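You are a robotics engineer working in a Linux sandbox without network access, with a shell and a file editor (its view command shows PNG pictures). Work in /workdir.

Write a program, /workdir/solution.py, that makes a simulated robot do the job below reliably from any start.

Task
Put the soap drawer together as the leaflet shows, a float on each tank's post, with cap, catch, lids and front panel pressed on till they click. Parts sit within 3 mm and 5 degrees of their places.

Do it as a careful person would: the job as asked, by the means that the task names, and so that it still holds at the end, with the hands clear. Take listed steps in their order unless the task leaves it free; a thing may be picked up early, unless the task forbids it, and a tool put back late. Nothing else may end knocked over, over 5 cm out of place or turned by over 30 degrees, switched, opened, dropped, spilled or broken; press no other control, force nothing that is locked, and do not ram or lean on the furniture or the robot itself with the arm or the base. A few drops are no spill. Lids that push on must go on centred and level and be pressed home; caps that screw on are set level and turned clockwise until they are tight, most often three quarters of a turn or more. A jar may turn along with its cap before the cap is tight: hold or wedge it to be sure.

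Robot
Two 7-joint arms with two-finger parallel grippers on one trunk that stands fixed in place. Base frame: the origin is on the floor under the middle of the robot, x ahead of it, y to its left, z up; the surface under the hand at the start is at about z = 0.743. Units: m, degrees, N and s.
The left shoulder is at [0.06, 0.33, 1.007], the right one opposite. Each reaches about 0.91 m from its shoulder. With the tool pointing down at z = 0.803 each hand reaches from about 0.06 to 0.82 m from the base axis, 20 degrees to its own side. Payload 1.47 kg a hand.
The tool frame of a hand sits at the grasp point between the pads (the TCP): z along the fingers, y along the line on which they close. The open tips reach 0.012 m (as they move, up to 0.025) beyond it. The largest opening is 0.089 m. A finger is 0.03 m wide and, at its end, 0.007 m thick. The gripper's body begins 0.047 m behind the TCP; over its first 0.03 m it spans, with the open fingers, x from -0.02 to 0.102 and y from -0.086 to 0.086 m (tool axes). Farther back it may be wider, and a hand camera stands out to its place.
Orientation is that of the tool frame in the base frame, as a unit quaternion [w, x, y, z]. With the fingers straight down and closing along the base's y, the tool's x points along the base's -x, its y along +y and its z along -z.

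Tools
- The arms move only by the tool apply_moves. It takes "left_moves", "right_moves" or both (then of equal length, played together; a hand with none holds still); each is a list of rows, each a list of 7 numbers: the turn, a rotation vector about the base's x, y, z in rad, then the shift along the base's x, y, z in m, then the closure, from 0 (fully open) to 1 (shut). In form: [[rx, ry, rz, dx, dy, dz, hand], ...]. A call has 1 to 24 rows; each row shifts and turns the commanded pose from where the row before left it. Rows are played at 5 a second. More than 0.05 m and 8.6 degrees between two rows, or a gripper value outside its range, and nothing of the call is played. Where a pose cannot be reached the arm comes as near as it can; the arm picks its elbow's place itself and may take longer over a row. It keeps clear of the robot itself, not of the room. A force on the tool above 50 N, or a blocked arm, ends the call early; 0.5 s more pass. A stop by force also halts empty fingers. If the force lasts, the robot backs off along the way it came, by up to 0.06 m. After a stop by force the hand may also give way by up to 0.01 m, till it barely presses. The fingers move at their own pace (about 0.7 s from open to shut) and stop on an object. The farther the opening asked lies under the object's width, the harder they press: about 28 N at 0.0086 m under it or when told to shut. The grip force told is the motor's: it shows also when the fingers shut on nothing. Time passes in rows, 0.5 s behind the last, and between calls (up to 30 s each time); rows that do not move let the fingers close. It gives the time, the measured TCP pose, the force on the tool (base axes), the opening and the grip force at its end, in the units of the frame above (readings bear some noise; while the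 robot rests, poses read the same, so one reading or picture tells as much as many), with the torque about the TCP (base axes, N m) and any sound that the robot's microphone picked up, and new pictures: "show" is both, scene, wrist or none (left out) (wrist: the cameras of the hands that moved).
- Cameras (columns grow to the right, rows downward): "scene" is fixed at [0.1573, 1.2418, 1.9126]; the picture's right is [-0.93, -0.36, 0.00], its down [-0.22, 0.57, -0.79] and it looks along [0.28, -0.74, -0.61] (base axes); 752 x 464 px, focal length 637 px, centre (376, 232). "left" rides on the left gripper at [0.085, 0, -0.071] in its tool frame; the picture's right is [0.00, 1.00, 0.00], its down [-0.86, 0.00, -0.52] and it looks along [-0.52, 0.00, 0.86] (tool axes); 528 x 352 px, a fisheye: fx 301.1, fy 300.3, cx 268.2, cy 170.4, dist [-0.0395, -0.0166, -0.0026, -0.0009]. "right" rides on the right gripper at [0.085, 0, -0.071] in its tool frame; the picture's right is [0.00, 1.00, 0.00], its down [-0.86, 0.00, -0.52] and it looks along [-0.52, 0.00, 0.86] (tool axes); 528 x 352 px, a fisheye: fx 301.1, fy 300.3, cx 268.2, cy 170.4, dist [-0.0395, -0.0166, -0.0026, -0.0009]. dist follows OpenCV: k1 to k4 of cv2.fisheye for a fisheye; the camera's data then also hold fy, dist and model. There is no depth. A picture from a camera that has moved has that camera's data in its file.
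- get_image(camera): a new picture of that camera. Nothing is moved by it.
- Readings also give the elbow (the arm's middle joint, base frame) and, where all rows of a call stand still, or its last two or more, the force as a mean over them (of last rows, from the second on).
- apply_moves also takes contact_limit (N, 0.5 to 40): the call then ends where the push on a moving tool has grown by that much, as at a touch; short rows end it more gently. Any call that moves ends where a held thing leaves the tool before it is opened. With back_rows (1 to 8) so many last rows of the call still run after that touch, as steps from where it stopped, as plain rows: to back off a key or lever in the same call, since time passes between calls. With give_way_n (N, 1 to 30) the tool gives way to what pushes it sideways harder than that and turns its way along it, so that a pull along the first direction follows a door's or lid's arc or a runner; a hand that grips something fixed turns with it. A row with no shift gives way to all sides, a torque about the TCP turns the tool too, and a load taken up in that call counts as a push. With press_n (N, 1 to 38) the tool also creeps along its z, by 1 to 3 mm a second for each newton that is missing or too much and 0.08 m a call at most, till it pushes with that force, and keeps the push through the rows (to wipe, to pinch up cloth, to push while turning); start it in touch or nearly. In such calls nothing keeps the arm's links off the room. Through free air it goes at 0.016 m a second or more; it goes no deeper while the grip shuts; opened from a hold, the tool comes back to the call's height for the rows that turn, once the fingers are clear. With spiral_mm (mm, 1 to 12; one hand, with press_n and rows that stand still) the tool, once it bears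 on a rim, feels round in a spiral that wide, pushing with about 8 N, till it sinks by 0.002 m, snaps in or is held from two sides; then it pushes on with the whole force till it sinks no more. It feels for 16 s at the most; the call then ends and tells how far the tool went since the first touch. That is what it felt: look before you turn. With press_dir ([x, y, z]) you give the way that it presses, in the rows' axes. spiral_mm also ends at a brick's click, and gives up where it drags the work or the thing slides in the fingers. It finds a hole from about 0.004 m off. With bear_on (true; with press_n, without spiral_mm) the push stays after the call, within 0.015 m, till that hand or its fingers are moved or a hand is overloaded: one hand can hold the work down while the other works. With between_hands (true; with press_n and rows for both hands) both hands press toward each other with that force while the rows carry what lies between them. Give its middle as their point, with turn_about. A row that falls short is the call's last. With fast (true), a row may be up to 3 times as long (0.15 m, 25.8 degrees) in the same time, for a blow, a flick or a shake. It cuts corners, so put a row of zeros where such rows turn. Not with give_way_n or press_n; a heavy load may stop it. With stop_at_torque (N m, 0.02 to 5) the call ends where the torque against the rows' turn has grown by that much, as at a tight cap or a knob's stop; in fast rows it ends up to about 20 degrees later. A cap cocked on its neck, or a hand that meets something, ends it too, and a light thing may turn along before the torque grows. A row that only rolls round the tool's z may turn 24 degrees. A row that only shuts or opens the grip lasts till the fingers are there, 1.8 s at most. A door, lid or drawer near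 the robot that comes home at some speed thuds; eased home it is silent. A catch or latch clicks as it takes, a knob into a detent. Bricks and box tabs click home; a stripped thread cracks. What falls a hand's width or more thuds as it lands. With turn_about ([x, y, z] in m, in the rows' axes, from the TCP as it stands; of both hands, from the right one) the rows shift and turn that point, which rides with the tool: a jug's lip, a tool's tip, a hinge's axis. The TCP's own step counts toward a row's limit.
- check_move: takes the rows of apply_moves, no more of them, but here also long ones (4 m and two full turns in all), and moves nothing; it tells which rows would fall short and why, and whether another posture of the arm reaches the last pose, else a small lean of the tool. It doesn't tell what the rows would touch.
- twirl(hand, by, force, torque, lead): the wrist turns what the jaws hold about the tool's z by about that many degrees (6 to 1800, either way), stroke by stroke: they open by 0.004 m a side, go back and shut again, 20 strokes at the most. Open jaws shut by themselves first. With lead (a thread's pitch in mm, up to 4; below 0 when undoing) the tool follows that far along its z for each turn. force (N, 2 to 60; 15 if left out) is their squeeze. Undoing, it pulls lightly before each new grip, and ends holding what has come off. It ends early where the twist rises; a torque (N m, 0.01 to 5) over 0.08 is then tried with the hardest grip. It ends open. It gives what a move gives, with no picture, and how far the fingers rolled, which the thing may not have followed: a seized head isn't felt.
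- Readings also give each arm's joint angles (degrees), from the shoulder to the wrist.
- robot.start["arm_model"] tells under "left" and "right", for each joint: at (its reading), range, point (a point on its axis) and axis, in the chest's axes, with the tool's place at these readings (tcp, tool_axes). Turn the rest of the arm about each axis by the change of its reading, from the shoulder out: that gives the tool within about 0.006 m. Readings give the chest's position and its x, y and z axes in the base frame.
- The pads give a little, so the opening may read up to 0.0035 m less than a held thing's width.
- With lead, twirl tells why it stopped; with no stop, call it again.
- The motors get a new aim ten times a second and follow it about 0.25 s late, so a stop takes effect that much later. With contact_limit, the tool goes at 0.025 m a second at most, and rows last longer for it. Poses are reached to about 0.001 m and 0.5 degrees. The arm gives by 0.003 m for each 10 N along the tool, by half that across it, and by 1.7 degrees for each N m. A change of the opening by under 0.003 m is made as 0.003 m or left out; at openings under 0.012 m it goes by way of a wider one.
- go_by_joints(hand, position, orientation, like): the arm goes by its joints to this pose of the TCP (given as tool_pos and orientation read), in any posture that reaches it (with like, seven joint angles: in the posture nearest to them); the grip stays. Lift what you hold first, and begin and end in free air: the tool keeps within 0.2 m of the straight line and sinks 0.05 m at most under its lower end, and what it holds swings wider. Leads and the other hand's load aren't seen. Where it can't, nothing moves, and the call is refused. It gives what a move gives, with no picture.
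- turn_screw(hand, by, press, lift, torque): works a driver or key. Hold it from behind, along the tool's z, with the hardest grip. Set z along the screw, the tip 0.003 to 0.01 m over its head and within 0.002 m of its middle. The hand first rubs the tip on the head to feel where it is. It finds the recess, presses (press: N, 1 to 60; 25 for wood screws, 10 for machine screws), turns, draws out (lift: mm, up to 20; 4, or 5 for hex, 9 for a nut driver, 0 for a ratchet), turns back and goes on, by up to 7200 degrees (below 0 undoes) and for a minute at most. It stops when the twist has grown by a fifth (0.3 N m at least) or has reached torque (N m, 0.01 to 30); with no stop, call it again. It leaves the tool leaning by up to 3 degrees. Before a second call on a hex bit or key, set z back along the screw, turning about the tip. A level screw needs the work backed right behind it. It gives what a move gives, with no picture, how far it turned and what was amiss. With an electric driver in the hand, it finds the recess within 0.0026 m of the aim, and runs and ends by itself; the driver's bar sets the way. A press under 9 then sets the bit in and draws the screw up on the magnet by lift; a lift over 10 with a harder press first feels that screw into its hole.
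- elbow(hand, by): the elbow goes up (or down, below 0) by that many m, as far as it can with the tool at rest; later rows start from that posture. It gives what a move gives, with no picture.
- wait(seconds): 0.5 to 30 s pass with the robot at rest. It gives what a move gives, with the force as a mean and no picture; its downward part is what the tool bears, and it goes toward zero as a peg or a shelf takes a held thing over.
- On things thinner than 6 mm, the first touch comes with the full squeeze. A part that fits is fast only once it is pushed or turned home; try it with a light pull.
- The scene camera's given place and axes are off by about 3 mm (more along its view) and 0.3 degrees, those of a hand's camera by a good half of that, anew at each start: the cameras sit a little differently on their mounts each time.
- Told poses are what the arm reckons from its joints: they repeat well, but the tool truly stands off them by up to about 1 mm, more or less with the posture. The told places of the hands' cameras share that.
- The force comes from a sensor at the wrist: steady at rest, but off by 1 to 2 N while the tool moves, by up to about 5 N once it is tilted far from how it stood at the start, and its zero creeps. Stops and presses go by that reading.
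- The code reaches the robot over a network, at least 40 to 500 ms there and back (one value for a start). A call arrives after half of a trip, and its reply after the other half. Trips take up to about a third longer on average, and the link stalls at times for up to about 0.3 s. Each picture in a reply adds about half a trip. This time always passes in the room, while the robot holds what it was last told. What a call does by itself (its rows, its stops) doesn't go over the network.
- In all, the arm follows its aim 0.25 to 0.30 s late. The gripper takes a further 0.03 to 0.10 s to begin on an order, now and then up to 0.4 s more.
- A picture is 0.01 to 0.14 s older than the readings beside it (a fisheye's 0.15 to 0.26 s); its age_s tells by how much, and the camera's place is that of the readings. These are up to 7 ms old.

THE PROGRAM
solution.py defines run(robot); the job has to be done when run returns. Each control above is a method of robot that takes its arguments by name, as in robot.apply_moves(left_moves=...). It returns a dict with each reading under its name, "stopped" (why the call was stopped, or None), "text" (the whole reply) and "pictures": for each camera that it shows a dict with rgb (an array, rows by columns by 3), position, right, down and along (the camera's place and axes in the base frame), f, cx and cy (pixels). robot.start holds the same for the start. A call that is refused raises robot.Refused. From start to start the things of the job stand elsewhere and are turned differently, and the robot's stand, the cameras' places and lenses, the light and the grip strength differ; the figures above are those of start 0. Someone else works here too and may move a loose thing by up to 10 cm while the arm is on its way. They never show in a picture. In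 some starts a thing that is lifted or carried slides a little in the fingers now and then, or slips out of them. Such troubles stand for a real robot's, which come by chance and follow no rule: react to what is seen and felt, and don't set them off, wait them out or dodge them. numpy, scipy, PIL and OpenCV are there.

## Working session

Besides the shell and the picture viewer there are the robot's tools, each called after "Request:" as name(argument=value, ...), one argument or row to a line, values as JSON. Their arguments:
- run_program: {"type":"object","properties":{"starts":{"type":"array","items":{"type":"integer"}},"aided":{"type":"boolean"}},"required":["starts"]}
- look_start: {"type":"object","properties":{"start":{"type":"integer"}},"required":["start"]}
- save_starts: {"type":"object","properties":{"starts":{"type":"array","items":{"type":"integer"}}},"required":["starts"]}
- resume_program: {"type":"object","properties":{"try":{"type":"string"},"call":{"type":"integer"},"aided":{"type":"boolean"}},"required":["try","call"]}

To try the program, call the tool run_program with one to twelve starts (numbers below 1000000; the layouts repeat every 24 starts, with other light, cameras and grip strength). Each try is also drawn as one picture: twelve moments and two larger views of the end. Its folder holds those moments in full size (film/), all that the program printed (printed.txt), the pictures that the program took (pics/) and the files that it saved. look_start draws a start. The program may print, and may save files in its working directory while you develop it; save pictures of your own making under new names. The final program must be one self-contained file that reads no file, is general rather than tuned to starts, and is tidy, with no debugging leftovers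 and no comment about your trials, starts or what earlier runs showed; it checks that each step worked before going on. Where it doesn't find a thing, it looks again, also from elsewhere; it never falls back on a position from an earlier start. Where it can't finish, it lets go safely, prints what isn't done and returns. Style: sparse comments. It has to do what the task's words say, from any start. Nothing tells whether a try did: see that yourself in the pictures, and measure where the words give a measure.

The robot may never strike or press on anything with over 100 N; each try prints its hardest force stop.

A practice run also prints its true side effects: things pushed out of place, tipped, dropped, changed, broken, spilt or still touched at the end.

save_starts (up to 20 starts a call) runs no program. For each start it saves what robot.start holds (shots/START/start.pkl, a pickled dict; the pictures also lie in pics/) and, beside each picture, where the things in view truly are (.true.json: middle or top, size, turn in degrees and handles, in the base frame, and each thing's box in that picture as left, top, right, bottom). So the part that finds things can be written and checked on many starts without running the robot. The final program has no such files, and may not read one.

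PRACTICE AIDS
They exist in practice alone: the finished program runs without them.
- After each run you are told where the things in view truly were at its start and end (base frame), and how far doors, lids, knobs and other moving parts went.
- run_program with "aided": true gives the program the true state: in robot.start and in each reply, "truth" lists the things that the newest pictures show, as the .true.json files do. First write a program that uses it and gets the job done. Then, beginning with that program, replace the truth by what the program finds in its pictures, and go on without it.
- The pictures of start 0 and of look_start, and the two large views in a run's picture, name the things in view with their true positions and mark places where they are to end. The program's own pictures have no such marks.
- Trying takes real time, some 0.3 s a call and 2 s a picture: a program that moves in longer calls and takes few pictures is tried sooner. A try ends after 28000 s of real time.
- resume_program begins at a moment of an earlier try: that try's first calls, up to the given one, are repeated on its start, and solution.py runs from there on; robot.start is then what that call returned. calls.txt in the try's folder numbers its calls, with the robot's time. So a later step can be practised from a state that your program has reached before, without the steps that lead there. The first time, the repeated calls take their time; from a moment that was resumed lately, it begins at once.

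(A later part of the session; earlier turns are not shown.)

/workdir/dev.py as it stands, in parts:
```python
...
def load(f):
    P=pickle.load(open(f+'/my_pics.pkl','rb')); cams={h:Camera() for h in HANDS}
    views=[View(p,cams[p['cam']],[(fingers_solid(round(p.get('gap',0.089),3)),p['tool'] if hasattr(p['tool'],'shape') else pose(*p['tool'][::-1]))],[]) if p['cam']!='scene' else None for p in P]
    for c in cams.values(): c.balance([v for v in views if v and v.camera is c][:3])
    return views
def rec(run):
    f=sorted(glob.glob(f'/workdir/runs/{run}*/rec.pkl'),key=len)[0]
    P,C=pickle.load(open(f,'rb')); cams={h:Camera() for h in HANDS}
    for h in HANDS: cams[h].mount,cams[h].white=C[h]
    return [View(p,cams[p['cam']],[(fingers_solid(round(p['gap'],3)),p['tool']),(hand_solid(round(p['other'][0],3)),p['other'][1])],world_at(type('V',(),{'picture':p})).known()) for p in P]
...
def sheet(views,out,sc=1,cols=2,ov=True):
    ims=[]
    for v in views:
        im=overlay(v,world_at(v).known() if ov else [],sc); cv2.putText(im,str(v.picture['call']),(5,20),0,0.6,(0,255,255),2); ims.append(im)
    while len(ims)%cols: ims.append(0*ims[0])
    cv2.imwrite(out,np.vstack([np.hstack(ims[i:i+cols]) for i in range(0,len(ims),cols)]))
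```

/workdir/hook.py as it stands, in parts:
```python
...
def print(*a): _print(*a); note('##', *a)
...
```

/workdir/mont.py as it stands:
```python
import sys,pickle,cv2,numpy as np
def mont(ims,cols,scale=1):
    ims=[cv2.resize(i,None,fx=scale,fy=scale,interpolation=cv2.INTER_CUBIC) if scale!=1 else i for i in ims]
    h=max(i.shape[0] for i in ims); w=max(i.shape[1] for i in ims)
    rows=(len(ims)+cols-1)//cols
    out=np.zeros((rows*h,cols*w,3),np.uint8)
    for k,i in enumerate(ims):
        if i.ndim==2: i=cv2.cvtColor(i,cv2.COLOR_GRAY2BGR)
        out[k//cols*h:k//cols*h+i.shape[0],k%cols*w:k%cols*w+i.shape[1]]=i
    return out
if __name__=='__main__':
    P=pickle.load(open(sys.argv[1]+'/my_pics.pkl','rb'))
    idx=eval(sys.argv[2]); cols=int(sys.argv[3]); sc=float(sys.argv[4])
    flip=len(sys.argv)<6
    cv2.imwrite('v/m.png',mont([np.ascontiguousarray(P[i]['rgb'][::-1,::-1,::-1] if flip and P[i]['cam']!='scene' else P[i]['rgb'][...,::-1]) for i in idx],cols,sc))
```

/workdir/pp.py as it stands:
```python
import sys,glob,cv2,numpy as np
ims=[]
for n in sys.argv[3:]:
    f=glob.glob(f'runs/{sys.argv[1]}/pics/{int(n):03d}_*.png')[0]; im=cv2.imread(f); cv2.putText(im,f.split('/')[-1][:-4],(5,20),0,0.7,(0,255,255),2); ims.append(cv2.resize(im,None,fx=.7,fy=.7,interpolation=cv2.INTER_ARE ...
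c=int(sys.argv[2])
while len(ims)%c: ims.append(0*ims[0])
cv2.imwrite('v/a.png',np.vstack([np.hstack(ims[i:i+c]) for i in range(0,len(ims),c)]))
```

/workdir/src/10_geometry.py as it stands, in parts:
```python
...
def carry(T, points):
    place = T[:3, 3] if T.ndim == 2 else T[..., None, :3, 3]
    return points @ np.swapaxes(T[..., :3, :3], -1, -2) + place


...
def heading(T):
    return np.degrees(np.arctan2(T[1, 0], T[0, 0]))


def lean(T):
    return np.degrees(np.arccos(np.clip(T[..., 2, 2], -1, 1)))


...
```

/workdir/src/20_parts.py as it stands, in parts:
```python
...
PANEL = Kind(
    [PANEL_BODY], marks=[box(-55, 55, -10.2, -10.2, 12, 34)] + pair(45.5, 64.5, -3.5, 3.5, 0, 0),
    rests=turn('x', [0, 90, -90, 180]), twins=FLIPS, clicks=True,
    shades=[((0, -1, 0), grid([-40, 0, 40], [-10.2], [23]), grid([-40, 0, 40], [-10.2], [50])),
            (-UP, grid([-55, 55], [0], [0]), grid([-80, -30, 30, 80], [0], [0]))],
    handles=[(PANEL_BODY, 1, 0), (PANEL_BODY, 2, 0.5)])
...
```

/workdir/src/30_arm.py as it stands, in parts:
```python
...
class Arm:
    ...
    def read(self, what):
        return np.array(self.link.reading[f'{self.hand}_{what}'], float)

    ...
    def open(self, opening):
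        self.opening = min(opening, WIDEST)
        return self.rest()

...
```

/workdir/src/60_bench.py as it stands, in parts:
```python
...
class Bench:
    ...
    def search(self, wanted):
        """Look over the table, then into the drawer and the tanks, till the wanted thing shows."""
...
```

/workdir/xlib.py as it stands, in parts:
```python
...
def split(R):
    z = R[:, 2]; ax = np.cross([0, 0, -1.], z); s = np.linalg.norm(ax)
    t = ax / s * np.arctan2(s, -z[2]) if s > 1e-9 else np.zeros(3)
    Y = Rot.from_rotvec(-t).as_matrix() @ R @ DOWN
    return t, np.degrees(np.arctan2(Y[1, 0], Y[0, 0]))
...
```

```bash
cd /workdir && python3 pp.py 016_start68 4 267 278 290 293 296 299 302 305 308 311 332 340; cat dev.py tr.py; python3 - <<'E'
from dev import *
P,_=pickle.load(open('runs/016_start68/rec.pkl','rb'))
for i in range(44,63):
    p=P[i]; tr={u['name']:u for u in p['truth']}
    print(i,p['call'],[(tr[k]['centre'],tr[k]['yaw'],tr[k]['tilt']) if k in tr else None for k in ('soap drawer','drawer front panel')], (carry(p['poses']['front panel'],PANEL.centre).round(4), round(heading(p['poses']['front panel'])), round(lean(p['poses']['front panel']))) if 'front panel' in p['poses'] else None)
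E
```

```text
import glob,pickle,sys,time
for _f in sorted(glob.glob('/workdir/src/[0-9]*.py')): exec(compile(open(_f).read(),_f,'exec'))
from mont import mont
def note(*a): pass
TRUE={'drawer':'soap drawer','siphon cap':'siphon cap','release catch':'release catch','powder flap':'powder flap','blue tank':'blue detergent tank','pink tank':'pink softener tank','float of the blue tank':'tank float','float of the pink tank':'tank float','blue lid':'blue tank lid','pink lid':'pink tank lid','front panel':'drawer front panel','leaflet':'leaflet'}
def err(t,truths,T=None):
    T=t.pose if T is None else T
    c=carry(T,t.kind.solid.centre); cand=[u for u in truths if u['name']==TRUE[t.name]]
    if not cand: return ''
    u=min(cand,key=lambda u:np.linalg.norm(c-u['centre'])); per=360/len(t.kind.same)
    return f"{((c-u['centre'])*1000).round(1)} {((heading(T)-u['yaw']+per/2)%per-per/2)*(per>20):.1f} tilt {lean(T):.0f}/{u['tilt']}"
def overlay(v,things,sc=1,crop=False):
    im=cv2.resize(np.ascontiguousarray(v.picture['rgb'][...,::-1]),None,fx=sc,fy=sc,interpolation=cv2.INTER_CUBIC)
    for t in things:
        if t.pose is None: continue
        P=carry(t.pose,t.kind.solid.outline(carry(inv(t.pose),v.eye))[0]); P=P[v.sees(P,[o for o in things if o is not t and o.pose is not None])]
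        uv=np.round((v.project(P)+0.5)*sc-0.5).astype(int); im[uv[:,1],uv[:,0]]=(0,0,255) if t.colour not in('pink','orange') else (0,255,0)
    return im
COL={'pink':(180,100,255),'blue':(255,80,0),'teal':(180,180,0),'green':(0,220,0),'yellow':(0,255,255),'orange':(0,110,255),'white':(200,200,200)}
def masks(v):
    im=v.mask('lit')[...,None]*np.array([30,30,30.])
    for k,c in COL.items(): im=im+v.mask(k)[...,None]*np.array(c)
    return im.clip(0,255).astype(np.uint8)
def load(f):
    P=pickle.load(open(f+'/my_pics.pkl','rb')); cams={h:Camera() for h in HANDS}
    views=[View(p,cams[p['cam']],[(fingers_solid(round(p.get('gap',0.089),3)),p['tool'] if hasattr(p['tool'],'shape') else pose(*p['tool'][::-1]))],[]) if p['cam']!='scene' else None for p in P]
    for c in cams.values(): c.balance([v for v in views if v and v.camera is c][:3])
    return views
def rec(run):
    f=sorted(glob.glob(f'/workdir/runs/{run}*/rec.pkl'),key=len)[0]
    P,C=pickle.load(open(f,'rb')); cams={h:Camera() for h in HANDS}
    for h in HANDS: cams[h].mount,cams[h].white=C[h]
    return [View(p,cams[p['cam']],[(fingers_solid(round(p['gap'],3)),p['tool']),(hand_solid(round(p['other'][0],3)),p['other'][1])],world_at(type('V',(),{'picture':p})).known()) for p in P]
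class _R: start={}
def world_at(v):
    b=Job(_R); p=v.picture; b.table=p['table']; b.by={t.name:t for t in [b.drawer,b.leaflet,b.stand]+b.parts}
    for n,T in p['poses'].items(): b.by[n].pose=T
    for n in p['mounted']: b.by[n].mounted=True
    if p['load']:
        b.load,b.holder=b.by[p['load'][0]],p['load'][1]; b.grip=Grips.__new__(Grips); b.grip.__dict__.update(p['load'][2])
    return b
def sheet(views,out,sc=1,cols=2,ov=True):
    ims=[]
    for v in views:
        im=overlay(v,world_at(v).known() if ov else [],sc); cv2.putText(im,str(v.picture['call']),(5,20),0,0.6,(0,255,255),2); ims.append(im)
    while len(ims)%cols: ims.append(0*ims[0])
    cv2.imwrite(out,np.vstack([np.hstack(ims[i:i+cols]) for i in range(0,len(ims),cols)]))
from dev import *
run,name,a,b=sys.argv[1],sys.argv[2],int(sys.argv[3]),int(sys.argv[4])
P,_=pickle.load(open(glob.glob(f'runs/{run}/rec.pkl')[0],'rb')); last=None
for p in P:
    if a<=p['call']<=b:
        s=[(np.round(u['centre'],3).tolist(),u['yaw'],u['tilt']) for u in p['truth'] if name in u['name']]
        if s and s!=last: print(p['call'],s); last=s
44 265 [([0.638, 0.003, 0.763], 95.0, 0), ([0.79, 0.254, 0.771], -80.0, 0)] (array([0.7891, 0.2542, 0.7714]), -80, 0)
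45 267 [([0.638, 0.003, 0.763], 95.0, 0), ([0.79, 0.254, 0.771], -80.0, 0)] (array([0.7891, 0.2542, 0.7714]), -80, 0)
46 278 [([0.638, 0.003, 0.763], 95.0, 0), ([0.737, 0.007, 0.856], 95.0, 1)] (array([0.7372, 0.0113, 0.8593]), 95, 0)
47 290 [([0.638, 0.003, 0.763], 95.0, 0), ([0.738, 0.012, 0.779], 95.0, 0)] (array([0.7382, 0.0112, 0.7804]), 95, 0)
48 293 [([0.638, 0.003, 0.763], 95.0, 0), ([0.738, 0.012, 0.779], 95.0, 0)] (array([0.7379, 0.0113, 0.7807]), 95, 0)
49 296 [([0.638, 0.003, 0.763], 95.0, 0), ([0.738, 0.012, 0.779], 95.0, 0)] (array([0.7379, 0.0113, 0.7807]), 95, 0)
50 299 [([0.638, 0.003, 0.763], 95.0, 0), ([0.738, 0.012, 0.779], 95.0, 0)] (array([0.7391, 0.0128, 0.7835]), -85, 2)
51 302 [([0.638, 0.003, 0.763], 95.0, 0), ([0.738, 0.012, 0.779], 95.0, 0)] (array([0.7391, 0.0128, 0.7835]), -85, 2)
52 305 [([0.638, 0.003, 0.763], 95.0, 0), ([0.738, 0.012, 0.779], 95.0, 0)] (array([0.7398, 0.0114, 0.7836]), -85, 2)
53 308 [([0.638, 0.003, 0.763], 95.0, 0), ([0.738, 0.012, 0.779], 95.0, 0)] (array([0.7393, 0.0112, 0.7816]), -84, 3)
54 311 [([0.638, 0.003, 0.763], 95.0, 0), ([0.738, 0.012, 0.779], 95.0, 0)] (array([0.7393, 0.0112, 0.7816]), -84, 3)
55 324 [([0.594, 0.28, 0.76], -90.0, 0), ([0.494, 0.281, 0.776], -90.0, 0)] None
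56 326 [([0.594, 0.28, 0.76], -90.0, 0), ([0.494, 0.281, 0.776], -90.0, 0)] None
57 328 [([0.594, 0.28, 0.76], -90.0, 0), ([0.494, 0.281, 0.776], -90.0, 0)] None
58 332 [([0.594, 0.28, 0.76], -90.0, 0), ([0.494, 0.281, 0.776], -90.0, 0)] None
59 335 [([0.594, 0.28, 0.76], -90.0, 0), ([0.494, 0.281, 0.776], -90.0, 0)] (array([0.4929, 0.2813, 0.772 ]), 90, 0)
60 340 [([0.594, 0.28, 0.76], -90.0, 0), ([0.494, 0.281, 0.776], -90.0, 0)] (array([0.4929, 0.2813, 0.772 ]), 90, 0)
61 344 [([0.594, 0.28, 0.76], -90.0, 0), ([0.494, 0.281, 0.776], -90.0, 0)] (array([0.4921, 0.281 , 0.7772]), -91, 1)
62 347 [([0.594, 0.28, 0.76], -90.0, 0), ([0.494, 0.281, 0.776], -90.0, 0)] (array([0.4898, 0.2803, 0.7781]), -90, 4)Traceback (most recent call last):
  File "/workdir/pp.py", line 4, in <module>
    f=glob.glob(f'runs/{sys.argv[1]}/pics/{int(n):03d}_*.png')[0]; im=cv2.imread(f); cv2.putText(im,f.split('/')[-1][:-4],(5,20),0,0.7,(0,255,255),2); ims.append(cv2.resize(im,None,fx=.7,fy=.7,interpolation=cv2.INTER_AREA))
      ~~~~~~~~~~~~~~~~~~~~~~~~~~~~~~~~~~~~~~~~~~~~~~~~~~~~~~~~^^^
IndexError: list index out of range
```

View /workdir/v/a.png

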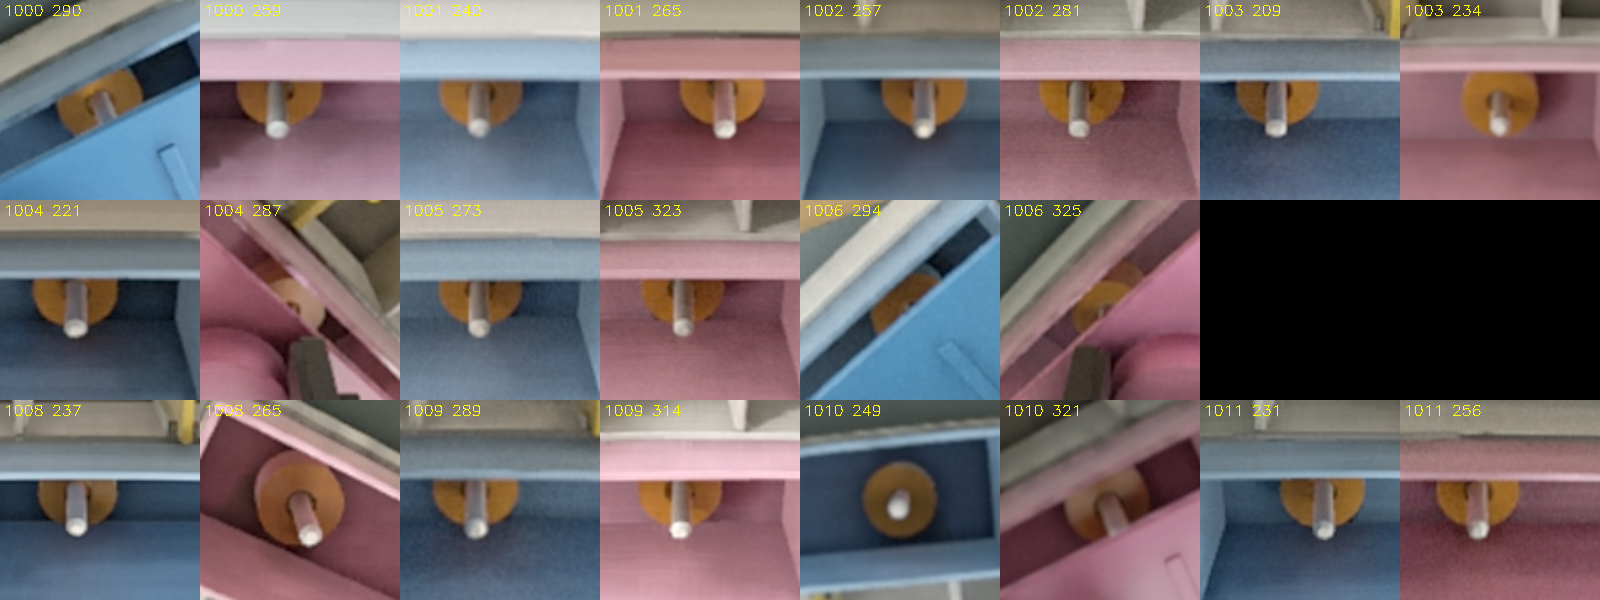

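```bash
cd /workdir && cat src/40_vision.py
```

```text
# ---------------------------------------------------------------- pictures

HUES = {'pink': (338, 30, 0.15), 'blue': (225, 20, 0.16), 'teal': (168, 22, 0.32), 'green': (110, 35, 0.17),
        'yellow': (53, 12, None), 'orange': (29, 13, None)}
ON_TABLE = np.array([50 * MM, 50 * MM, 0.3 * MM, 0.001, 0.001, 1.0])
ANYHOW = np.array([50 * MM, 50 * MM, 50 * MM, 1.0, 1.0, 1.0])
FAR, NEAR = (12, 8, 5, 3, 2, 2), (5, 3, 2, 2)


class Camera:
    """What is learnt about a hand's camera: how it sits on its mount, and its colour cast."""

    def __init__(self):
        self.mount, self.white = np.eye(4), np.ones(3, np.float32)

    def balance(self, views):
        pixels = np.concatenate([view.image[:300].reshape(-1, 3) for view in views if view.camera is self])
        pixels = pixels[pixels.max(1) < 235]
        white = np.median(pixels[np.argsort(-pixels.min(1))[:len(pixels) // 50]], axis=0)
        self.white = white / white[1]


def sample(image, uv):
    flat = uv.reshape(len(uv), -1, 2).astype(np.float32)
    return cv2.remap(image, flat, None, cv2.INTER_LINEAR).reshape(uv.shape[:-1] + image.shape[2:])


class View:
    def __init__(self, picture, camera, hands, things):
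        self.picture, self.camera, self.hands = picture, camera, hands
        self.hollows = [carry(thing.pose, grid(*zip(thing.kind.hull.lo[-1] + 2 * MM, thing.kind.hull.hi[-1] - 2 * MM)))
                        for thing in things if thing.kind in (DRAWER, TANK)]
        axes = np.array([picture['right'], picture['down'], picture['along']]).T
        self.told = pose(Rotation.from_matrix(axes).as_matrix(), picture['position'])
        self.image = cv2.GaussianBlur(picture['rgb'].astype(np.float32), (0, 0), 0.7)
        self.size = np.array(self.image.shape[1::-1])
        self.masks = {}

    @property
    def pose(self):
        return self.told @ self.camera.mount

    @property
    def eye(self):
        return self.pose[:3, 3]

    def _bend(self, angle):
        return angle * np.polyval([*self.picture['dist'][::-1], 1], angle * angle)

    def project(self, points):
        p, c = self.picture, carry(inv(self.pose), points)
        r = np.hypot(c[..., 0], c[..., 1]) + 1e-9
        scale = self._bend(np.minimum(np.arctan2(r, c[..., 2]), 1.35)) / r
        return c[..., :2] * scale[..., None] * [p['f'], p['fy']] + [p['cx'], p['cy']]

    def ray(self, uv):
        p, angles = self.picture, np.linspace(0, 1.35, 100)
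        flat = (uv - [p['cx'], p['cy']]) / [p['f'], p['fy']]
        angle = np.interp(np.linalg.norm(flat), self._bend(angles), angles)
        return self.pose[:3, :3] @ np.r_[unit(flat) * np.sin(angle), np.cos(angle)]

    def covers(self, uv, border=4):
        within = (uv > border) & (uv < self.size - 1 - border)
        return within[..., 0] & within[..., 1] & (np.hypot(*np.moveaxis(uv - self.size / 2, -1, 0)) < 280)

    def depth(self, rays, things):
        """How far rays go till they meet a hand or one of the things."""
        solids = [(*hand, 1.0 * MM) for hand in self.hands] + [(t.kind.solid, t.pose, -0.2 * MM) for t in things]
        nearest, eye = np.full(len(rays), np.inf), self.eye
        for solid, T, grow in solids:
            met = np.linalg.norm(np.cross(rays, carry(T, solid.centre) - eye), axis=1) < solid.radius + 2 * MM
            if met.any():
                nearest[met] = np.minimum(nearest[met], solid.depth(carry(inv(T), eye), rays[met] @ T[:3, :3], grow))
        return nearest

    def sees(self, points, things=(), border=4):
        far = np.linalg.norm(points - self.eye, axis=1)
        return self.covers(self.project(points), border) & (self.depth(unit(points - self.eye), things) > far - MM)

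    def mask(self, colour):
        """How surely each pixel has the colour, from 0 to 1; 'lit' is any colour that can be told."""
        if not self.masks:
            hue, saturation, value = cv2.split(cv2.cvtColor(self.image / self.camera.white, cv2.COLOR_RGB2HSV))
            lit = self.masks['lit'] = np.maximum(ramp(value, 22, 40), ramp(value * saturation, 13, 20))
            warm = (np.abs(hue - 30) < 14) & (value > 60) & (saturation > 0.14)
            wood = np.where(warm, saturation, np.median(np.append(saturation[warm], 0.55)))
            wood = cv2.medianBlur((wood * 255).astype(np.uint8), 131) / 255
            for corners in self.hollows:
                if self.covers(self.project(corners)).any():
                    cv2.fillConvexPoly(wood, cv2.convexHull(self.project(corners).round().astype(np.int32)), 0.22)
            for name, (middle, width, least) in HUES.items():
                least = least or 0.7 * wood + (0.35 if name == 'orange' else 0.2)
                self.masks[name] = (ramp(np.abs(wrap(hue - middle)), width + 2.5, width - 2.5)
                                    * ramp(saturation, least - 0.06, least + 0.06) * lit).astype(np.float32)
            # Glare pales a float to the table's saturation, but leaves it more chroma.
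            chroma = value * saturation / np.percentile(np.append((value * saturation)[warm], 70), 90)
            self.masks['orange'] = np.maximum(self.masks['orange'], ramp(chroma, 1.3, 1.5) * warm, dtype=np.float32)
            most = 0.11 + 0.08 * ramp(np.abs(wrap(hue - 35)), 70, 30)
            self.masks['white'] = ramp(saturation, most + 0.04, most - 0.04) * ramp(value, 45, 65)
        return self.masks[colour]


class Edges:
    """The edges of a thing at T measured in a view, by a search of reach pixels to each side."""

    def __init__(self, view, thing, T, reach, things):
        eye, hull, colour = carry(inv(T), view.eye), thing.kind.hull, thing.colour
        things = [other for other in things if other is not thing]
        points, ways = thing.kind.solid.outline(eye)
        sight = points - eye
        pixel = unit(np.cross(ways, sight)) * np.linalg.norm(sight, axis=1, keepdims=True) / view.picture['f']
        before, after = (np.isfinite(hull.depth(eye, unit(sight + s * pixel))) for s in (-0.7, 0.7))
        rim = before != after
        pixel[after] *= -1
        keep = view.sees(carry(T, points), things, reach + 4) & (rim | (reach < 4))
        keep &= np.abs(dot(ways, unit(sight))) < 0.97
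        self.points, self.rim = carry(T, points[keep]), rim[keep]
        alike = [other for other in things if other.colour == colour]
        self.set_off = np.isinf(view.depth(unit(self.points - view.eye), alike))
        self.miss = self.weight = self.border = np.zeros(keep.sum())
        self.slope = np.zeros((keep.sum(), 3))
        if keep.any():
            self._measure(view, view.mask(colour), ways[keep] @ T[:3, :3].T, pixel[keep] @ T[:3, :3].T, reach)

    def _measure(self, view, mask, ways, outward, reach):
        uv = view.project(self.points)
        flow = (view.project(self.points[:, None] + 1e-5 * np.eye(3)) - uv[:, None]) / 1e-5
        along = unit(np.einsum('nk,nkj->nj', ways, flow))
        normal = along[:, ::-1] * [-1, 1]
        normal *= np.sign(dot(normal, np.einsum('nk,nkj->nj', outward, flow)))[:, None]
        self.slope = dot(flow, normal[:, None])
        steps = np.arange(-reach - 3, reach + 3.1, 0.5)
        line = uv[:, None] + steps[:, None] * normal[:, None]
        tone = sum(sample(view.image, line + a * along[:, None]) for a in (-2, -1, 0, 1, 2)) / 5
        contrast = np.linalg.norm(tone[:, 6:-4] - tone[:, 4:-6], axis=2) / np.sqrt(tone[:, 5:-5].mean(2) / 128 + 0.1)
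        colour = sample(mask, line)
        inside, outside = np.maximum(colour[:, :-12], colour[:, 3:-9]), (colour[:, 12:] + colour[:, 9:-3]) / 2
        fitting = np.where(self.rim[:, None], (0.05 + 0.95 * inside) * (1 - 0.75 * outside * self.set_off[:, None]), 0.5)
        low, here, high, steps = contrast[:, :-2], contrast[:, 1:-1], contrast[:, 2:], steps[6:-6]
        weight = ((here >= low) & (here > high)) * ramp(here, 2.5, 9) * fitting
        best = np.arange(len(uv)), (weight * here ** 0.3 * np.exp(-1.2 * (steps / reach) ** 2)).argmax(1)
        self.miss = steps[best[1]] + np.clip(0.25 * (low - high)[best] / np.minimum(low - 2 * here + high, -1e-6)[best], -1, 1)
        self.weight, self.border = weight[best], np.abs(colour[:, 1:-11] - colour[:, 11:-1])[best]

    def pull(self, pivot, axes):
        """How the edges move across themselves, in pixels, with a shift and a turn in these axes."""
        return np.c_[self.slope @ axes, np.cross(self.points - pivot, self.slope) @ axes]


def robust_step(pull, miss, weight, reach, sigma, gone):
    """The step that best removes the misses, held back by a prior; and what is known of it."""
    step, prior = np.zeros(len(sigma)), 1 / sigma ** 2
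    for width in (1.0, 0.6, 0.35, 0.3):
        w = 0.7 * weight / (1 + ((miss - pull @ step) / (width * reach)) ** 2) ** 2
        information = pull.T @ (pull * w[:, None]) + np.diag(prior)
        step = np.linalg.solve(information, pull.T @ (w * miss) - prior * gone)
    return step, information


class Fit:
    """A thing's pose fitted to its edges and those of all mounted on it. sigma is the freedom it has, in the
    axes of frame. match is the share of the outline that was found, merit adds up the evidence of all edges."""

    def __init__(self, thing, T, views, things, sigma=ON_TABLE, reaches=NEAR, frame=None):
        frame = pose(p=carry(T, thing.kind.centre)) if frame is None else frame
        riders = [other for other in things if other.mounted and thing in (other.base, other.base.base)]
        others = [other for other in things if other is not thing and other not in riders]
        places = [np.eye(4)] + [inv(thing.pose) @ rider.pose for rider in riders]
        group, gone = [copy.copy(member) for member in [thing] + riders], np.zeros(6)
        for reach in reaches:
            for member, place in zip(group, places):
                member.pose = T @ place
            found = [Edges(view, member, member.pose, reach, others + group) for member in group for view in views]
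            pull = np.concatenate([edges.pull(frame[:3, 3], frame[:3, :3]) for edges in found])
            miss, weight, rim, border = (np.concatenate([getattr(edges, name) for edges in found])
                                         for name in ('miss', 'weight', 'rim', 'border'))
            trust = np.concatenate([np.full(len(e.miss), 1 if k < len(views) else 0.3) for k, e in enumerate(found)])
            step, information = robust_step(pull, miss, weight * trust, reach, sigma, gone)
            T, gone = frame @ nudge(step) @ inv(frame) @ T, gone + step
        hit = ramp(np.abs(miss - pull @ step), 1.8, 0.8) * ramp(weight, 0.03, 0.25)
        self.pose, self.sigma, self.seen = T, sigma, rim.sum()
        # Where glare or shade takes the colour off a face, an inner edge stands in for the outline.
        self.match = (hit[rim].sum() + min((hit * border)[~rim].sum(), 0.7 * (1 - hit[rim]).sum())) / (rim.sum() + 2)
        self.merit = (hit - 0.5).sum()
        self.spread = np.sqrt(np.diag(np.linalg.inv(information)))


def best_of(fits):
    return max(fits, key=lambda fit: fit.merit)


def shades_show(thing, T, view, things):
    """Evidence for or against a thing's dark hollows and marks being where the pose puts them."""
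    evidence, there = 0, copy.copy(thing)
    there.pose = T
    things = [other for other in things if other is not thing] + [there]
    for normal, *groups in thing.kind.shades:
        groups = [carry(T, points * MM) for points in groups]
        facing = ramp(unit(view.eye - groups[0].mean(0)) @ T[:3, :3] @ normal, 0.2, 0.45)
        seen = [view.sees(points, things) for points in groups]
        if seen[0].mean() >= 0.5 and seen[1].mean() >= 0.2:
            dark, light = (np.median(sample(view.image, view.project(points[some]))[:, 1]) + 1
                           for points, some in zip(groups, seen))
            evidence += facing * max(0.72 - dark / light, -0.25)
    return 100 * evidence


def best_twin(thing, T, views, things, sigma):
    """The best fit among the poses that look nearly alike, and by how much it wins."""
    kind = thing.kind
    for _ in kind.twins[:2]:
        level = carry(T, kind.solid.points)[:, 2].min()
        fits = [Fit(thing, kind.grounded(T @ twin, level), views, things, sigma) for twin in kind.twins]
        for fit in fits:
            fit.merit = fit.merit * 0.02 / kind.radius + sum(shades_show(thing, fit.pose, view, things) for view in views)
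        best = best_of(fits)
        T = best.pose
    rivals = [fit.merit for fit in fits if apart(T @ kind.same, fit.pose)[1].min() > 30]
    return best, best.merit - max(rivals, default=-np.inf)


def calibrate(drawer, views, things):
    """Fit the drawer's pose and the mounts of both cameras to views from several sides."""
    cameras = list(dict.fromkeys(view.camera for view in views))
    sigma = np.r_[ANYHOW, np.tile([1.5 * MM, 1.5 * MM, 3 * MM, 0.004, 0.004, 0.004], len(cameras)),
                  np.tile([0.4 * MM] * 3 + [0.001] * 3, len(views))]
    gone = np.zeros((len(sigma) // 6, 6))
    for reach in (7, 5, 3, 3, 2, 2):
        rows = []
        for k, view in enumerate(views):
            own = 1 + len(cameras) + k
            edges = Edges(view, drawer, nudge(gone[own], view.eye) @ drawer.pose, reach, things)
            pull = np.zeros((len(edges.miss),) + gone.shape)
            pull[:, 0], pull[:, own] = edges.pull(drawer.centre, np.eye(3)), edges.pull(view.eye, np.eye(3))
            pull[:, 1 + cameras.index(view.camera)] = -edges.pull(view.eye, view.pose[:3, :3])
            rows.append((pull.reshape(-1, len(sigma)), edges.miss, edges.weight))
        step = robust_step(*map(np.concatenate, zip(*rows)), reach, sigma, gone.ravel())[0].reshape(-1, 6)
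        drawer.pose, gone = nudge(step[0], drawer.centre) @ drawer.pose, gone + step
        for camera, x in zip(cameras, step[1:]):
            camera.mount = camera.mount @ nudge(x)


# ---------------------------------------------------------------- finding things

RANDOM = np.random.default_rng(0)


def climb(score, poses, centre, sigma, keep, rounds=8, brood=14):
    """Improve the best few of the poses by ever smaller random steps; best first, with their scores."""
    poses = poses[np.argsort(-np.concatenate([score(poses[i:i + 400]) for i in range(0, len(poses), 400)]))[:keep]]
    for size in np.geomspace(1, 0.15, rounds):
        steps = RANDOM.normal(size=(len(poses), brood, 6)) * sigma * size
        steps[:, 0] = 0
        parents = np.repeat(poses, brood, axis=0)
        young = nudge(steps.reshape(-1, 6), carry(parents, centre[None])[:, 0]) @ parents
        scores = score(young).reshape(-1, brood)
        poses = young[np.arange(len(poses)) * brood + scores.argmax(1)]
    order = np.argsort(-scores.max(1))
    return poses[order], scores.max(1)[order]


def find_pattern(views, pattern, places, yaws, keep):
    """Level poses at which groups of points (weight, colour, mm) show their colours."""
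    def score(poses):
        total = 0
        for weight, colour, points in pattern:
            pixels = [(view, view.project(carry(poses, points * MM))) for view in views]
            shown, lit = (sum(sample(view.mask(name), uv) for view, uv in pixels) for name in (colour, 'lit'))
            total = total + weight * (shown / (lit + 0.3)).mean(1)
        return total

    poses = (pose(p=places)[:, None] @ turn('z', yaws)).reshape(-1, 4, 4)
    return climb(score, poses, np.zeros(3), np.array([8 * MM, 8 * MM, 0, 0, 0, 0.08]), keep)[0]


def find_drawer(drawer, views, table, things, sigma):
    span = np.linspace(-80, 80, 4)
    pattern = [(0.5, colour, grid([x - 8, x + 8], [-45, 30], [15])) for colour, x in (('blue', -65), ('pink', 65))]
    pattern += [(1, 'white', np.r_[grid([-88, 0, 88], span + 12, [40]), grid(span, [-85, 106], [40])]),
                (-1, 'white', np.r_[grid([-106, 106], span + 12, [25]), grid(span, [-120, 125], [25])])]
    places = grid(np.arange(0.42, 0.86, 0.022), np.arange(-0.35, 0.5, 0.022), [table + MAT])
    tried = []
    for T in find_pattern(views, pattern, places, np.arange(0, 360, 15), 60):
        if len(tried) < 6 and all(apart(T, other)[0] > 0.02 or apart(T, other)[1] > 15 for other in tried):
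            tried.append(T)
    return best_of(Fit(drawer, T, views, things, sigma, FAR) for T in tried)


def find_leaflet(views, table, drawer):
    span, heights = np.linspace(-200, 200, 9), [12, 50, 100, 160]
    pattern = [(1, 'white', carry(LEAFLET_LEAN, grid(span, [0], heights))), (-0.6, 'white', grid(span, [-14], [0])),
               (-0.4, 'white', carry(LEAFLET_LEAN, grid([-225, 225], [0], heights[:3])))]
    places = grid(np.arange(0.08, 0.42, 0.018), np.arange(-0.3, 0.3, 0.025), [0]) + [*drawer.centre[:2], table]
    return find_pattern(views, pattern, places, np.arange(-126, -53, 6), 10)[0] @ LEAFLET_LEAN


class Shadow:
    """Rays of the views round a seed point, weighted by whether they show a thing's colour."""

    def __init__(self, thing, views, seed, others):
        radius, self.hull, rows = 1.35 * thing.kind.radius + 12 * MM, thing.kind.hull, []
        for view in views:
            ahead = unit(seed - view.eye)
            across = unit(np.cross(ahead, view.pose[:3, 1]))
            sheet = grid(*[np.linspace(-radius, radius, 61)] * 2) @ [across, np.cross(ahead, across)] + seed
            uv, rays = view.project(sheet), unit(sheet - view.eye)
            colour = sample(view.mask(thing.colour), uv)
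            alike = np.isfinite(view.depth(rays, [other for other in others if other.colour == thing.colour]))
            weight = (colour * (2 - 0.95 * alike) - sample(view.mask('lit'), uv)) * view.covers(uv)
            chance = cv2.GaussianBlur(np.maximum(weight, 0).reshape(61, 61), (0, 0), 2).ravel()
            chance = np.minimum(chance + 0.04, 0.5) * (np.abs(weight) > 0.02) * min(1, 3 / len(views))
            pick = np.diff(np.cumsum(chance).astype(int), prepend=0) > 0
            rays = rays[pick]
            rows.append((0 * rays + view.eye, rays, weight[pick] / chance[pick], view.depth(rays, others)))
        self.eyes, self.rays, self.weight, self.blocked = map(np.concatenate, zip(*rows))

    def __call__(self, poses):
        depth = self.hull.depth(carry(inv(poses), self.eyes), self.rays @ poses[:, :3, :3])
        return (depth < self.blocked + 3 * MM) @ self.weight


def on_bench(point, things):
    """Whether a part can be at this point: not on or behind the leaflet, whose pictures have the parts' colours."""
    spots = [carry(LEAFLET_LEAN @ inv(thing.pose), point) for thing in things if thing.kind is LEAFLET]
    return 0.15 < point[0] < 1.05 and abs(point[1]) < 0.85 and all(abs(x) > 0.22 or y < 3 * MM for x, y, _ in spots)


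def seeds(thing, views, others, heights):
    """Points behind patches of the thing's colour that no other thing accounts for, likeliest first."""
    found = []
    for view in views:
        patches = (view.mask(thing.colour) > 0.5).astype(np.uint8)
        for other in others:
            uv = view.project(carry(other.pose, other.kind.hull.points))
            if other.colour == thing.colour and view.covers(uv).any():
                cv2.fillConvexPoly(patches, cv2.convexHull(uv.round().astype(np.int32)), 0)
        patches = cv2.morphologyEx(patches, cv2.MORPH_OPEN, np.ones((3, 3)), iterations=1 + (thing.kind.radius > 0.06))
        _, _, stats, middles = cv2.connectedComponentsWithStats(patches)
        for area, uv in zip(stats[1:, cv2.CC_STAT_AREA], middles[1:]):
            ray = view.ray(uv)
            lengths = (heights - view.eye[2]) / min(ray[2], -0.1)
            size = area * (lengths[0] / view.picture['f'] / thing.kind.radius) ** 2
            if 0.06 < size < 6:
                line = view.eye + lengths[:, None] * ray
                votes = sum(sample(other.mask(thing.colour), other.project(line)) for other in views)
                point = np.median(line[votes > votes.max() - 0.3], axis=0)
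                found.append((abs(np.log(size)) - 0.3 * votes.max(), point))
    chosen = []
    for _, point in sorted(found, key=lambda seed: seed[0]):
        if on_bench(point, others) and all(np.linalg.norm(point - other) > 0.3 * thing.kind.radius for other in chosen):
            chosen.append(point)
    return chosen[:8]


def resting(kind, T):
    return ON_TABLE + [0, 0, 0, 0.04, 0.04, 0] if kind is FLAP and lean(T) < 20 else ON_TABLE


def fits_at(thing, views, seed, others, table, anyhow):
    """Fits of a part near the seed: at rest on the table, or lying anyhow."""
    kind, score = thing.kind, Shadow(thing, views, seed, others)
    wander, found = 0.15 * kind.radius + 2 * MM, []
    for k, rest in enumerate(kind.rests):
        places = seed - carry(rest, kind.centre) + RANDOM.normal(size=(400, 3)) * wander
        if not anyhow:
            places[:, 2] = table + (SLOT_FLOOR if kind is FLAP and k == 0 else 0)
        poses = pose(p=places) @ turn('z', RANDOM.uniform(0, 360, len(places))) @ rest
        sigma = np.array([wander, wander, wander * anyhow, 0, 0, 0.5]) / 2
        found += list(zip(*climb(score, poses, kind.centre, sigma, 5)))[:1]
    if anyhow:
        places = seed + RANDOM.normal(size=(2000, 3)) * wander * 0.7
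        poses = pose(Rotation.random(len(places), RANDOM).as_matrix(), places) @ shift(*-kind.centre)
        found += list(zip(*climb(score, poses, kind.centre, np.array([wander] * 3 + [0.5] * 3) / 2, 12, 18)))[:6]
    top = max(value for _, value in found)
    return [Fit(thing, T, views, others, *((ANYHOW, FAR) if anyhow else (resting(kind, T), FAR[1:])))
            for T, value in found if value > max(0.6 * top, 10)]


def possible(thing, fit, others):
    """Whether a fit keeps the thing out of the others; if it lies on the table, out of their hollows too."""
    points = carry(fit.pose, np.r_[thing.kind.solid.points, [thing.kind.centre]])
    solids = [(other.kind.solid if fit.sigma is ANYHOW else other.kind.hull, other.pose)
              for other in others if other.kind is not STAND]
    return on_bench(points[-1], others) and all(solid.distance(carry(inv(T), points)).min() > -4 * MM for solid, T in solids)


def find_part(thing, views, others, table, guesses=()):
    """The best fit of a part anywhere in the views, or None."""
    def fair(fits):
        return [fit for fit in fits if fit.match > 0.6 and fit.seen > 15 and possible(thing, fit, others)]

    fits = fair(guesses)
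    for anyhow, heights in ((False, np.arange(8, 40, 3)), (True, np.arange(8, 100, 3))):
        for seed in seeds(thing, views, others, table + heights * MM)[:3 if anyhow else None]:
            fits += fair(fits_at(thing, views, seed, others, table, anyhow))
            if any(fit.match > 0.82 and fit.merit > 0.25 * fit.seen for fit in fits):
                return best_of(fits)
    return max(fits, key=lambda fit: fit.merit * (0.85 if fit.sigma is ANYHOW else 1), default=None)
```

```bash
cd /workdir && python3 - <<'E'
from dev import *
V=rec('016_start68')
sheet([V[i] for i in (45,46,47,48,49,50,51,52,53)],'v/a.png',1,3)
E
```

```text
(no output)
```

View /workdir/v/a.png

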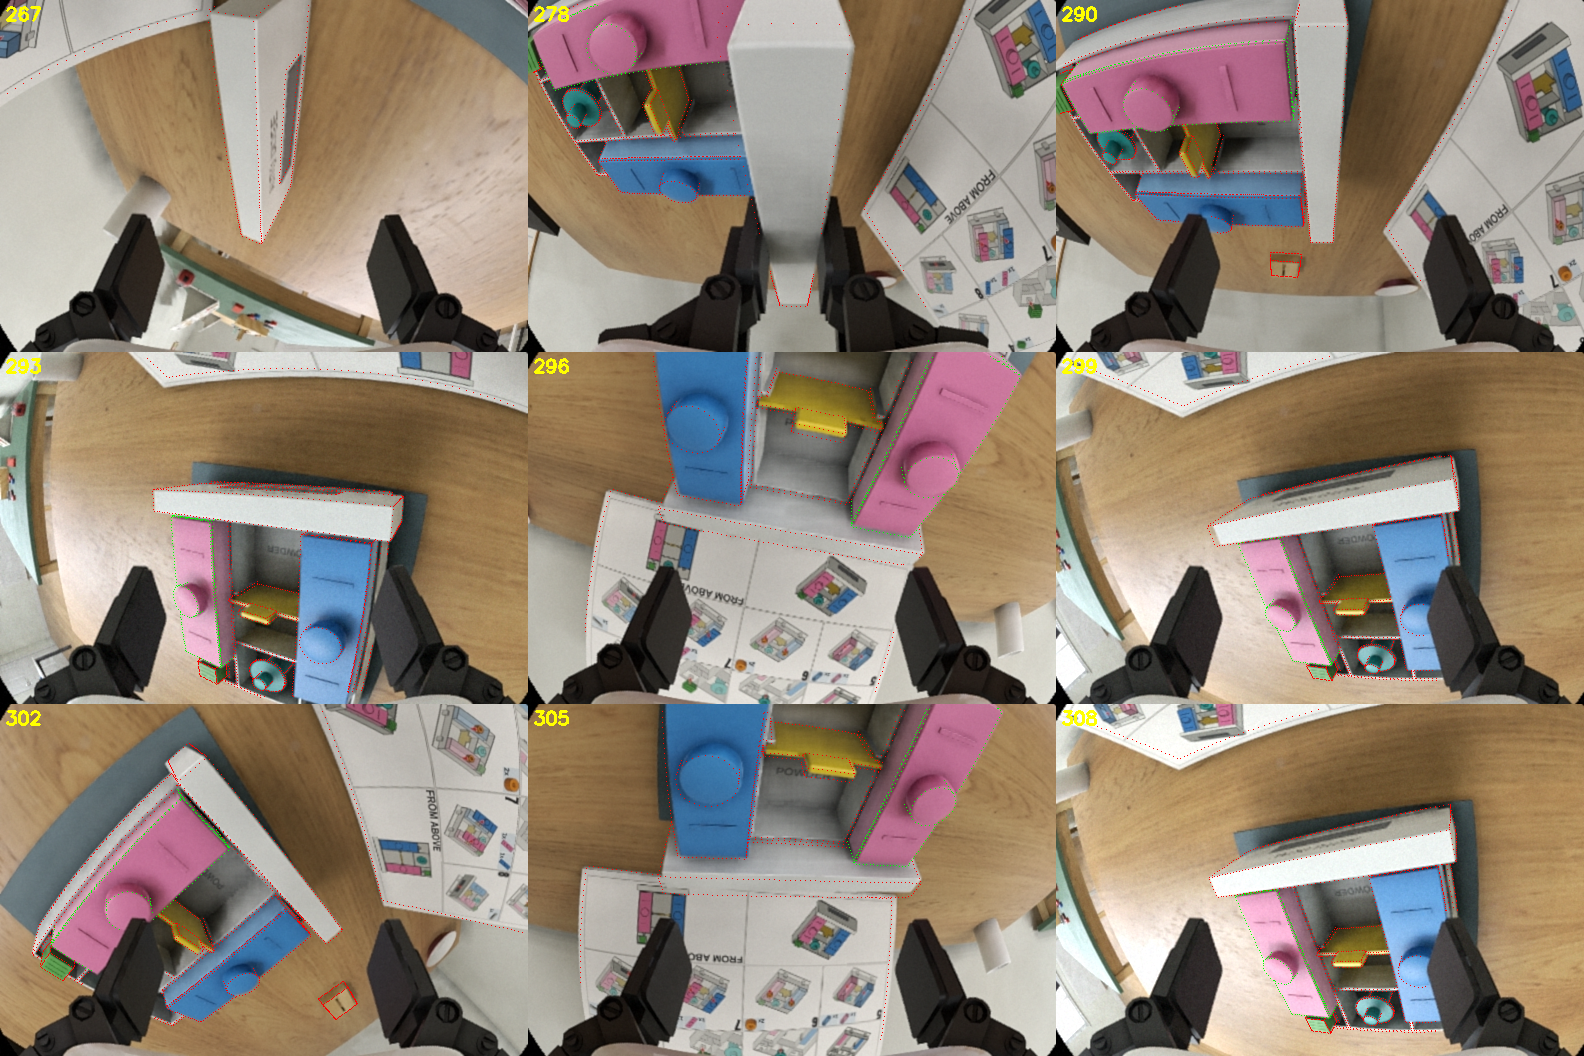

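```bash
cd /workdir && python3 - <<'E'
from dev import *
import re,json,collections
t=json.load(open(glob.glob('shots/0/**/*scene*.true.json',recursive=True)[0]))
for u in (t if isinstance(t,list) else t['things']): print(u['name'],u.get('size'))
S=collections.defaultdict(list); G=collections.defaultdict(list); W=collections.defaultdict(list); B=collections.defaultdict(list)
for d in sorted(glob.glob('runs/01[2356]_start*')):
    try: L=open(d+'/log.txt').read().split('\n'); TR={c:(n,k,t) for c,n,k,t in pickle.load(open(d+'/trace.pkl','rb'))}
    except Exception: continue
    name=None
    for l in L:
        m=re.search(r'PLAN (.*?) [\d.]+ (left|right)',l)
        if m: name,hand=m[1],m[2]; first=True
        m=re.search(r'confirm ([\d.]+) (\d+) \[(.*?)\] ([\d.]+) (\S+)',l)
        if m and name: S[name].append([float(m[1]),*map(float,m[3].split()),float(m[4])%179])
        m=re.search(r'behind (.*?) ([\d.]+) (\d+) ([\d.]+) ([\d.]+)',l)
        if m: B[m[1]].append(float(m[4]))
        m=re.search(r'^ *(\d+) gap ([\d.]+) ([\d.]+)',l)
        if m and name:
            G[name,m[3]].append(float(m[2])); c=int(m[1])
            if first and c+1 in TR and abs(float(m[2])-float(m[3]))<3:
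                def F(c,w='force'):
                    x=re.search(hand+'_'+w+r': \[(.*?)\]',TR[c][2]); return np.array(list(map(float,x[1].split(','))))
                try: W[name].append((round((F(c+1)-F(c-1))[2],1),d[5:],c))
                except Exception as e: pass
            first=False
for k,v in S.items():
    v=np.array(v); n=np.linalg.norm(v[:,1:4],axis=1); print(k,len(v),'z med',np.median(v[:,3]).round(1),'norm pct',np.percentile(n,[50,90,97]).round(1),'behind',np.percentile(B[k],[50,90]).round(1))
for k,v in sorted(G.items()): print(k,len(v),np.percentile(v,[10,50,90]).round(1))
for k,v in W.items(): print(k,np.percentile([x[0] for x in v],[5,50,95]).round(1),sorted(v)[:3])
E
```

```text
soap drawer [0.186, 0.224, 0.048]
blue detergent tank [0.049, 0.163, 0.058]
tank float [0.028, 0.028, 0.018]
pink softener tank [0.049, 0.163, 0.058]
tank float [0.028, 0.028, 0.018]
powder flap [0.073, 0.006, 0.06]
blue tank lid [0.049, 0.151, 0.022]
pink tank lid [0.049, 0.151, 0.022]
siphon cap [0.042, 0.042, 0.052]
release catch [0.026, 0.024, 0.02]
drawer front panel [0.206, 0.021, 0.07]
slotted rest [0.1, 0.05, 0.016]
siphon cap 32 z med -0.1 norm pct [0.2 0.4 0.4] behind [0.8 2.2]
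release catch 32 z med 0.1 norm pct [0.5 1.1 1.2] behind [0.7 1.5]
powder flap 31 z med 0.0 norm pct [0.3 0.8 0.9] behind [1.1 2.2]
blue tank 35 z med 0.6 norm pct [0.8 1.5 2. ] behind [1.1 3.2]
pink tank 40 z med 0.6 norm pct [0.7 1.3 3.8] behind [0.9 1.8]
float of the blue tank 28 z med 0.6 norm pct [0.9 1.3 1.4] behind [0.8 1.6]
float of the pink tank 28 z med 0.3 norm pct [0.7 1.2 1.3] behind [0.7 1.8]
blue lid 32 z med -0.3 norm pct [0.6 1.1 1.3] behind [0.6 2.9]
pink lid 43 z med -0.3 norm pct [0.7 1.4 2.1] behind [0.9 1.5]
front panel 70 z med 0.4 norm pct [1.  1.6 2. ] behind [0.9 3. ]
('blue lid', '31.60') 65 [31.5 31.7 32.1]
('blue lid', '49.00') 2 [48.8 49.  49.2]
('blue tank', '2.20') 5 [2.3 2.4 2.5]
('blue tank', '49.00') 57 [48.8 49.1 49.3]
('blue tank', '58.00') 3 [57.6 57.6 57.9]
('float of the blue tank', '28.00') 68 [27.2 27.6 28.1]
('float of the pink tank', '28.00') 95 [27.1 27.5 28.1]
('front panel', '20.40') 65 [20.7 21.1 21.3]
('front panel', '70.00') 15 [69.8 70.  70.7]
('pink lid', '31.60') 93 [31.5 31.7 32. ]
('pink lid', '49.00') 4 [48.6 49.  49.3]
('pink tank', '2.20') 1 [2.4 2.4 2.4]
('pink tank', '49.00') 60 [48.7 49.  49.3]
('pink tank', '58.00') 6 [57.7 58.  58.8]
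('powder flap', '2.60') 10 [2.9 3.  3.2]
('powder flap', '28.00') 9 [27.9 28.1 28.2]
('powder flap', '31.60') 1 [31.5 31.5 31.5]
('powder flap', '6.00') 50 [5.9 6.  6.1]
('powder flap', '60.00') 6 [20.  60.  60.2]
('powder flap', '73.00') 6 [72.8 73.  73.4]
('release catch', '19.00') 3 [19.9 20.  20. ]
('release catch', '24.00') 28 [23.9 24.  24.2]
('release catch', '26.00') 44 [25.9 26.  26.1]
('siphon cap', '15.60') 57 [15.6 15.9 16.1]
('siphon cap', '2.70') 3 [3.2 3.2 3.3]
('siphon cap', '23.20') 9 [23.2 23.6 24. ]
siphon cap [-0.8 -0.2  0.1] [(np.float64(-9.6), '012_start29', 60), (np.float64(-1.1), '016_start60', 32), (np.float64(-0.9), '016_start64', 33)]
release catch [-0.5 -0.2  0.2] [(np.float64(-1.1), '012_start37', 121), (np.float64(-0.6), '012_start27', 102), (np.float64(-0.6), '016_start60', 62)]
powder flap [-2.  -0.3  0.1] [(np.float64(-6.0), '013_start27', 221), (np.float64(-5.5), '012_start41', 228), (np.float64(-4.2), '015_start1007', 135)]
blue tank [-1.2 -0.9 -0.4] [(np.float64(-1.4), '016_start70', 197), (np.float64(-1.3), '016_start63', 119), (np.float64(-1.2), '012_start27', 338)]
pink tank [-1.2 -0.8 -0.3] [(np.float64(-1.3), '016_start72', 159), (np.float64(-1.2), '012_start34', 388), (np.float64(-1.2), '012_start39', 415)]
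float of the blue tank [-0.6 -0.2  0.3] [(np.float64(-3.2), '012_start41', 377), (np.float64(-0.9), '015_start54', 177), (np.float64(-0.8), '013_start41', 423)]
float of the pink tank [-0.6 -0.2  0.1] [(np.float64(-0.8), '012_start34', 715), (np.float64(-0.7), '012_start41', 613), (np.float64(-0.6), '012_start27', 1002)]
blue lid [-0.8 -0.4  0. ] [(np.float64(-0.9), '013_start46', 502), (np.float64(-0.9), '015_start59', 306), (np.float64(-0.9), '016_start72', 240)]
pink lid [-0.8 -0.4  0. ] [(np.float64(-1.1), '016_start65', 346), (np.float64(-0.9), '012_start28', 1609), (np.float64(-0.9), '013_start41', 596)]
front panel [-1.6 -1.2 -0.8] [(np.float64(-6.0), '016_start68', 317), (np.float64(-3.7), '016_start68', 354), (np.float64(-1.7), '016_start61', 275)]
```

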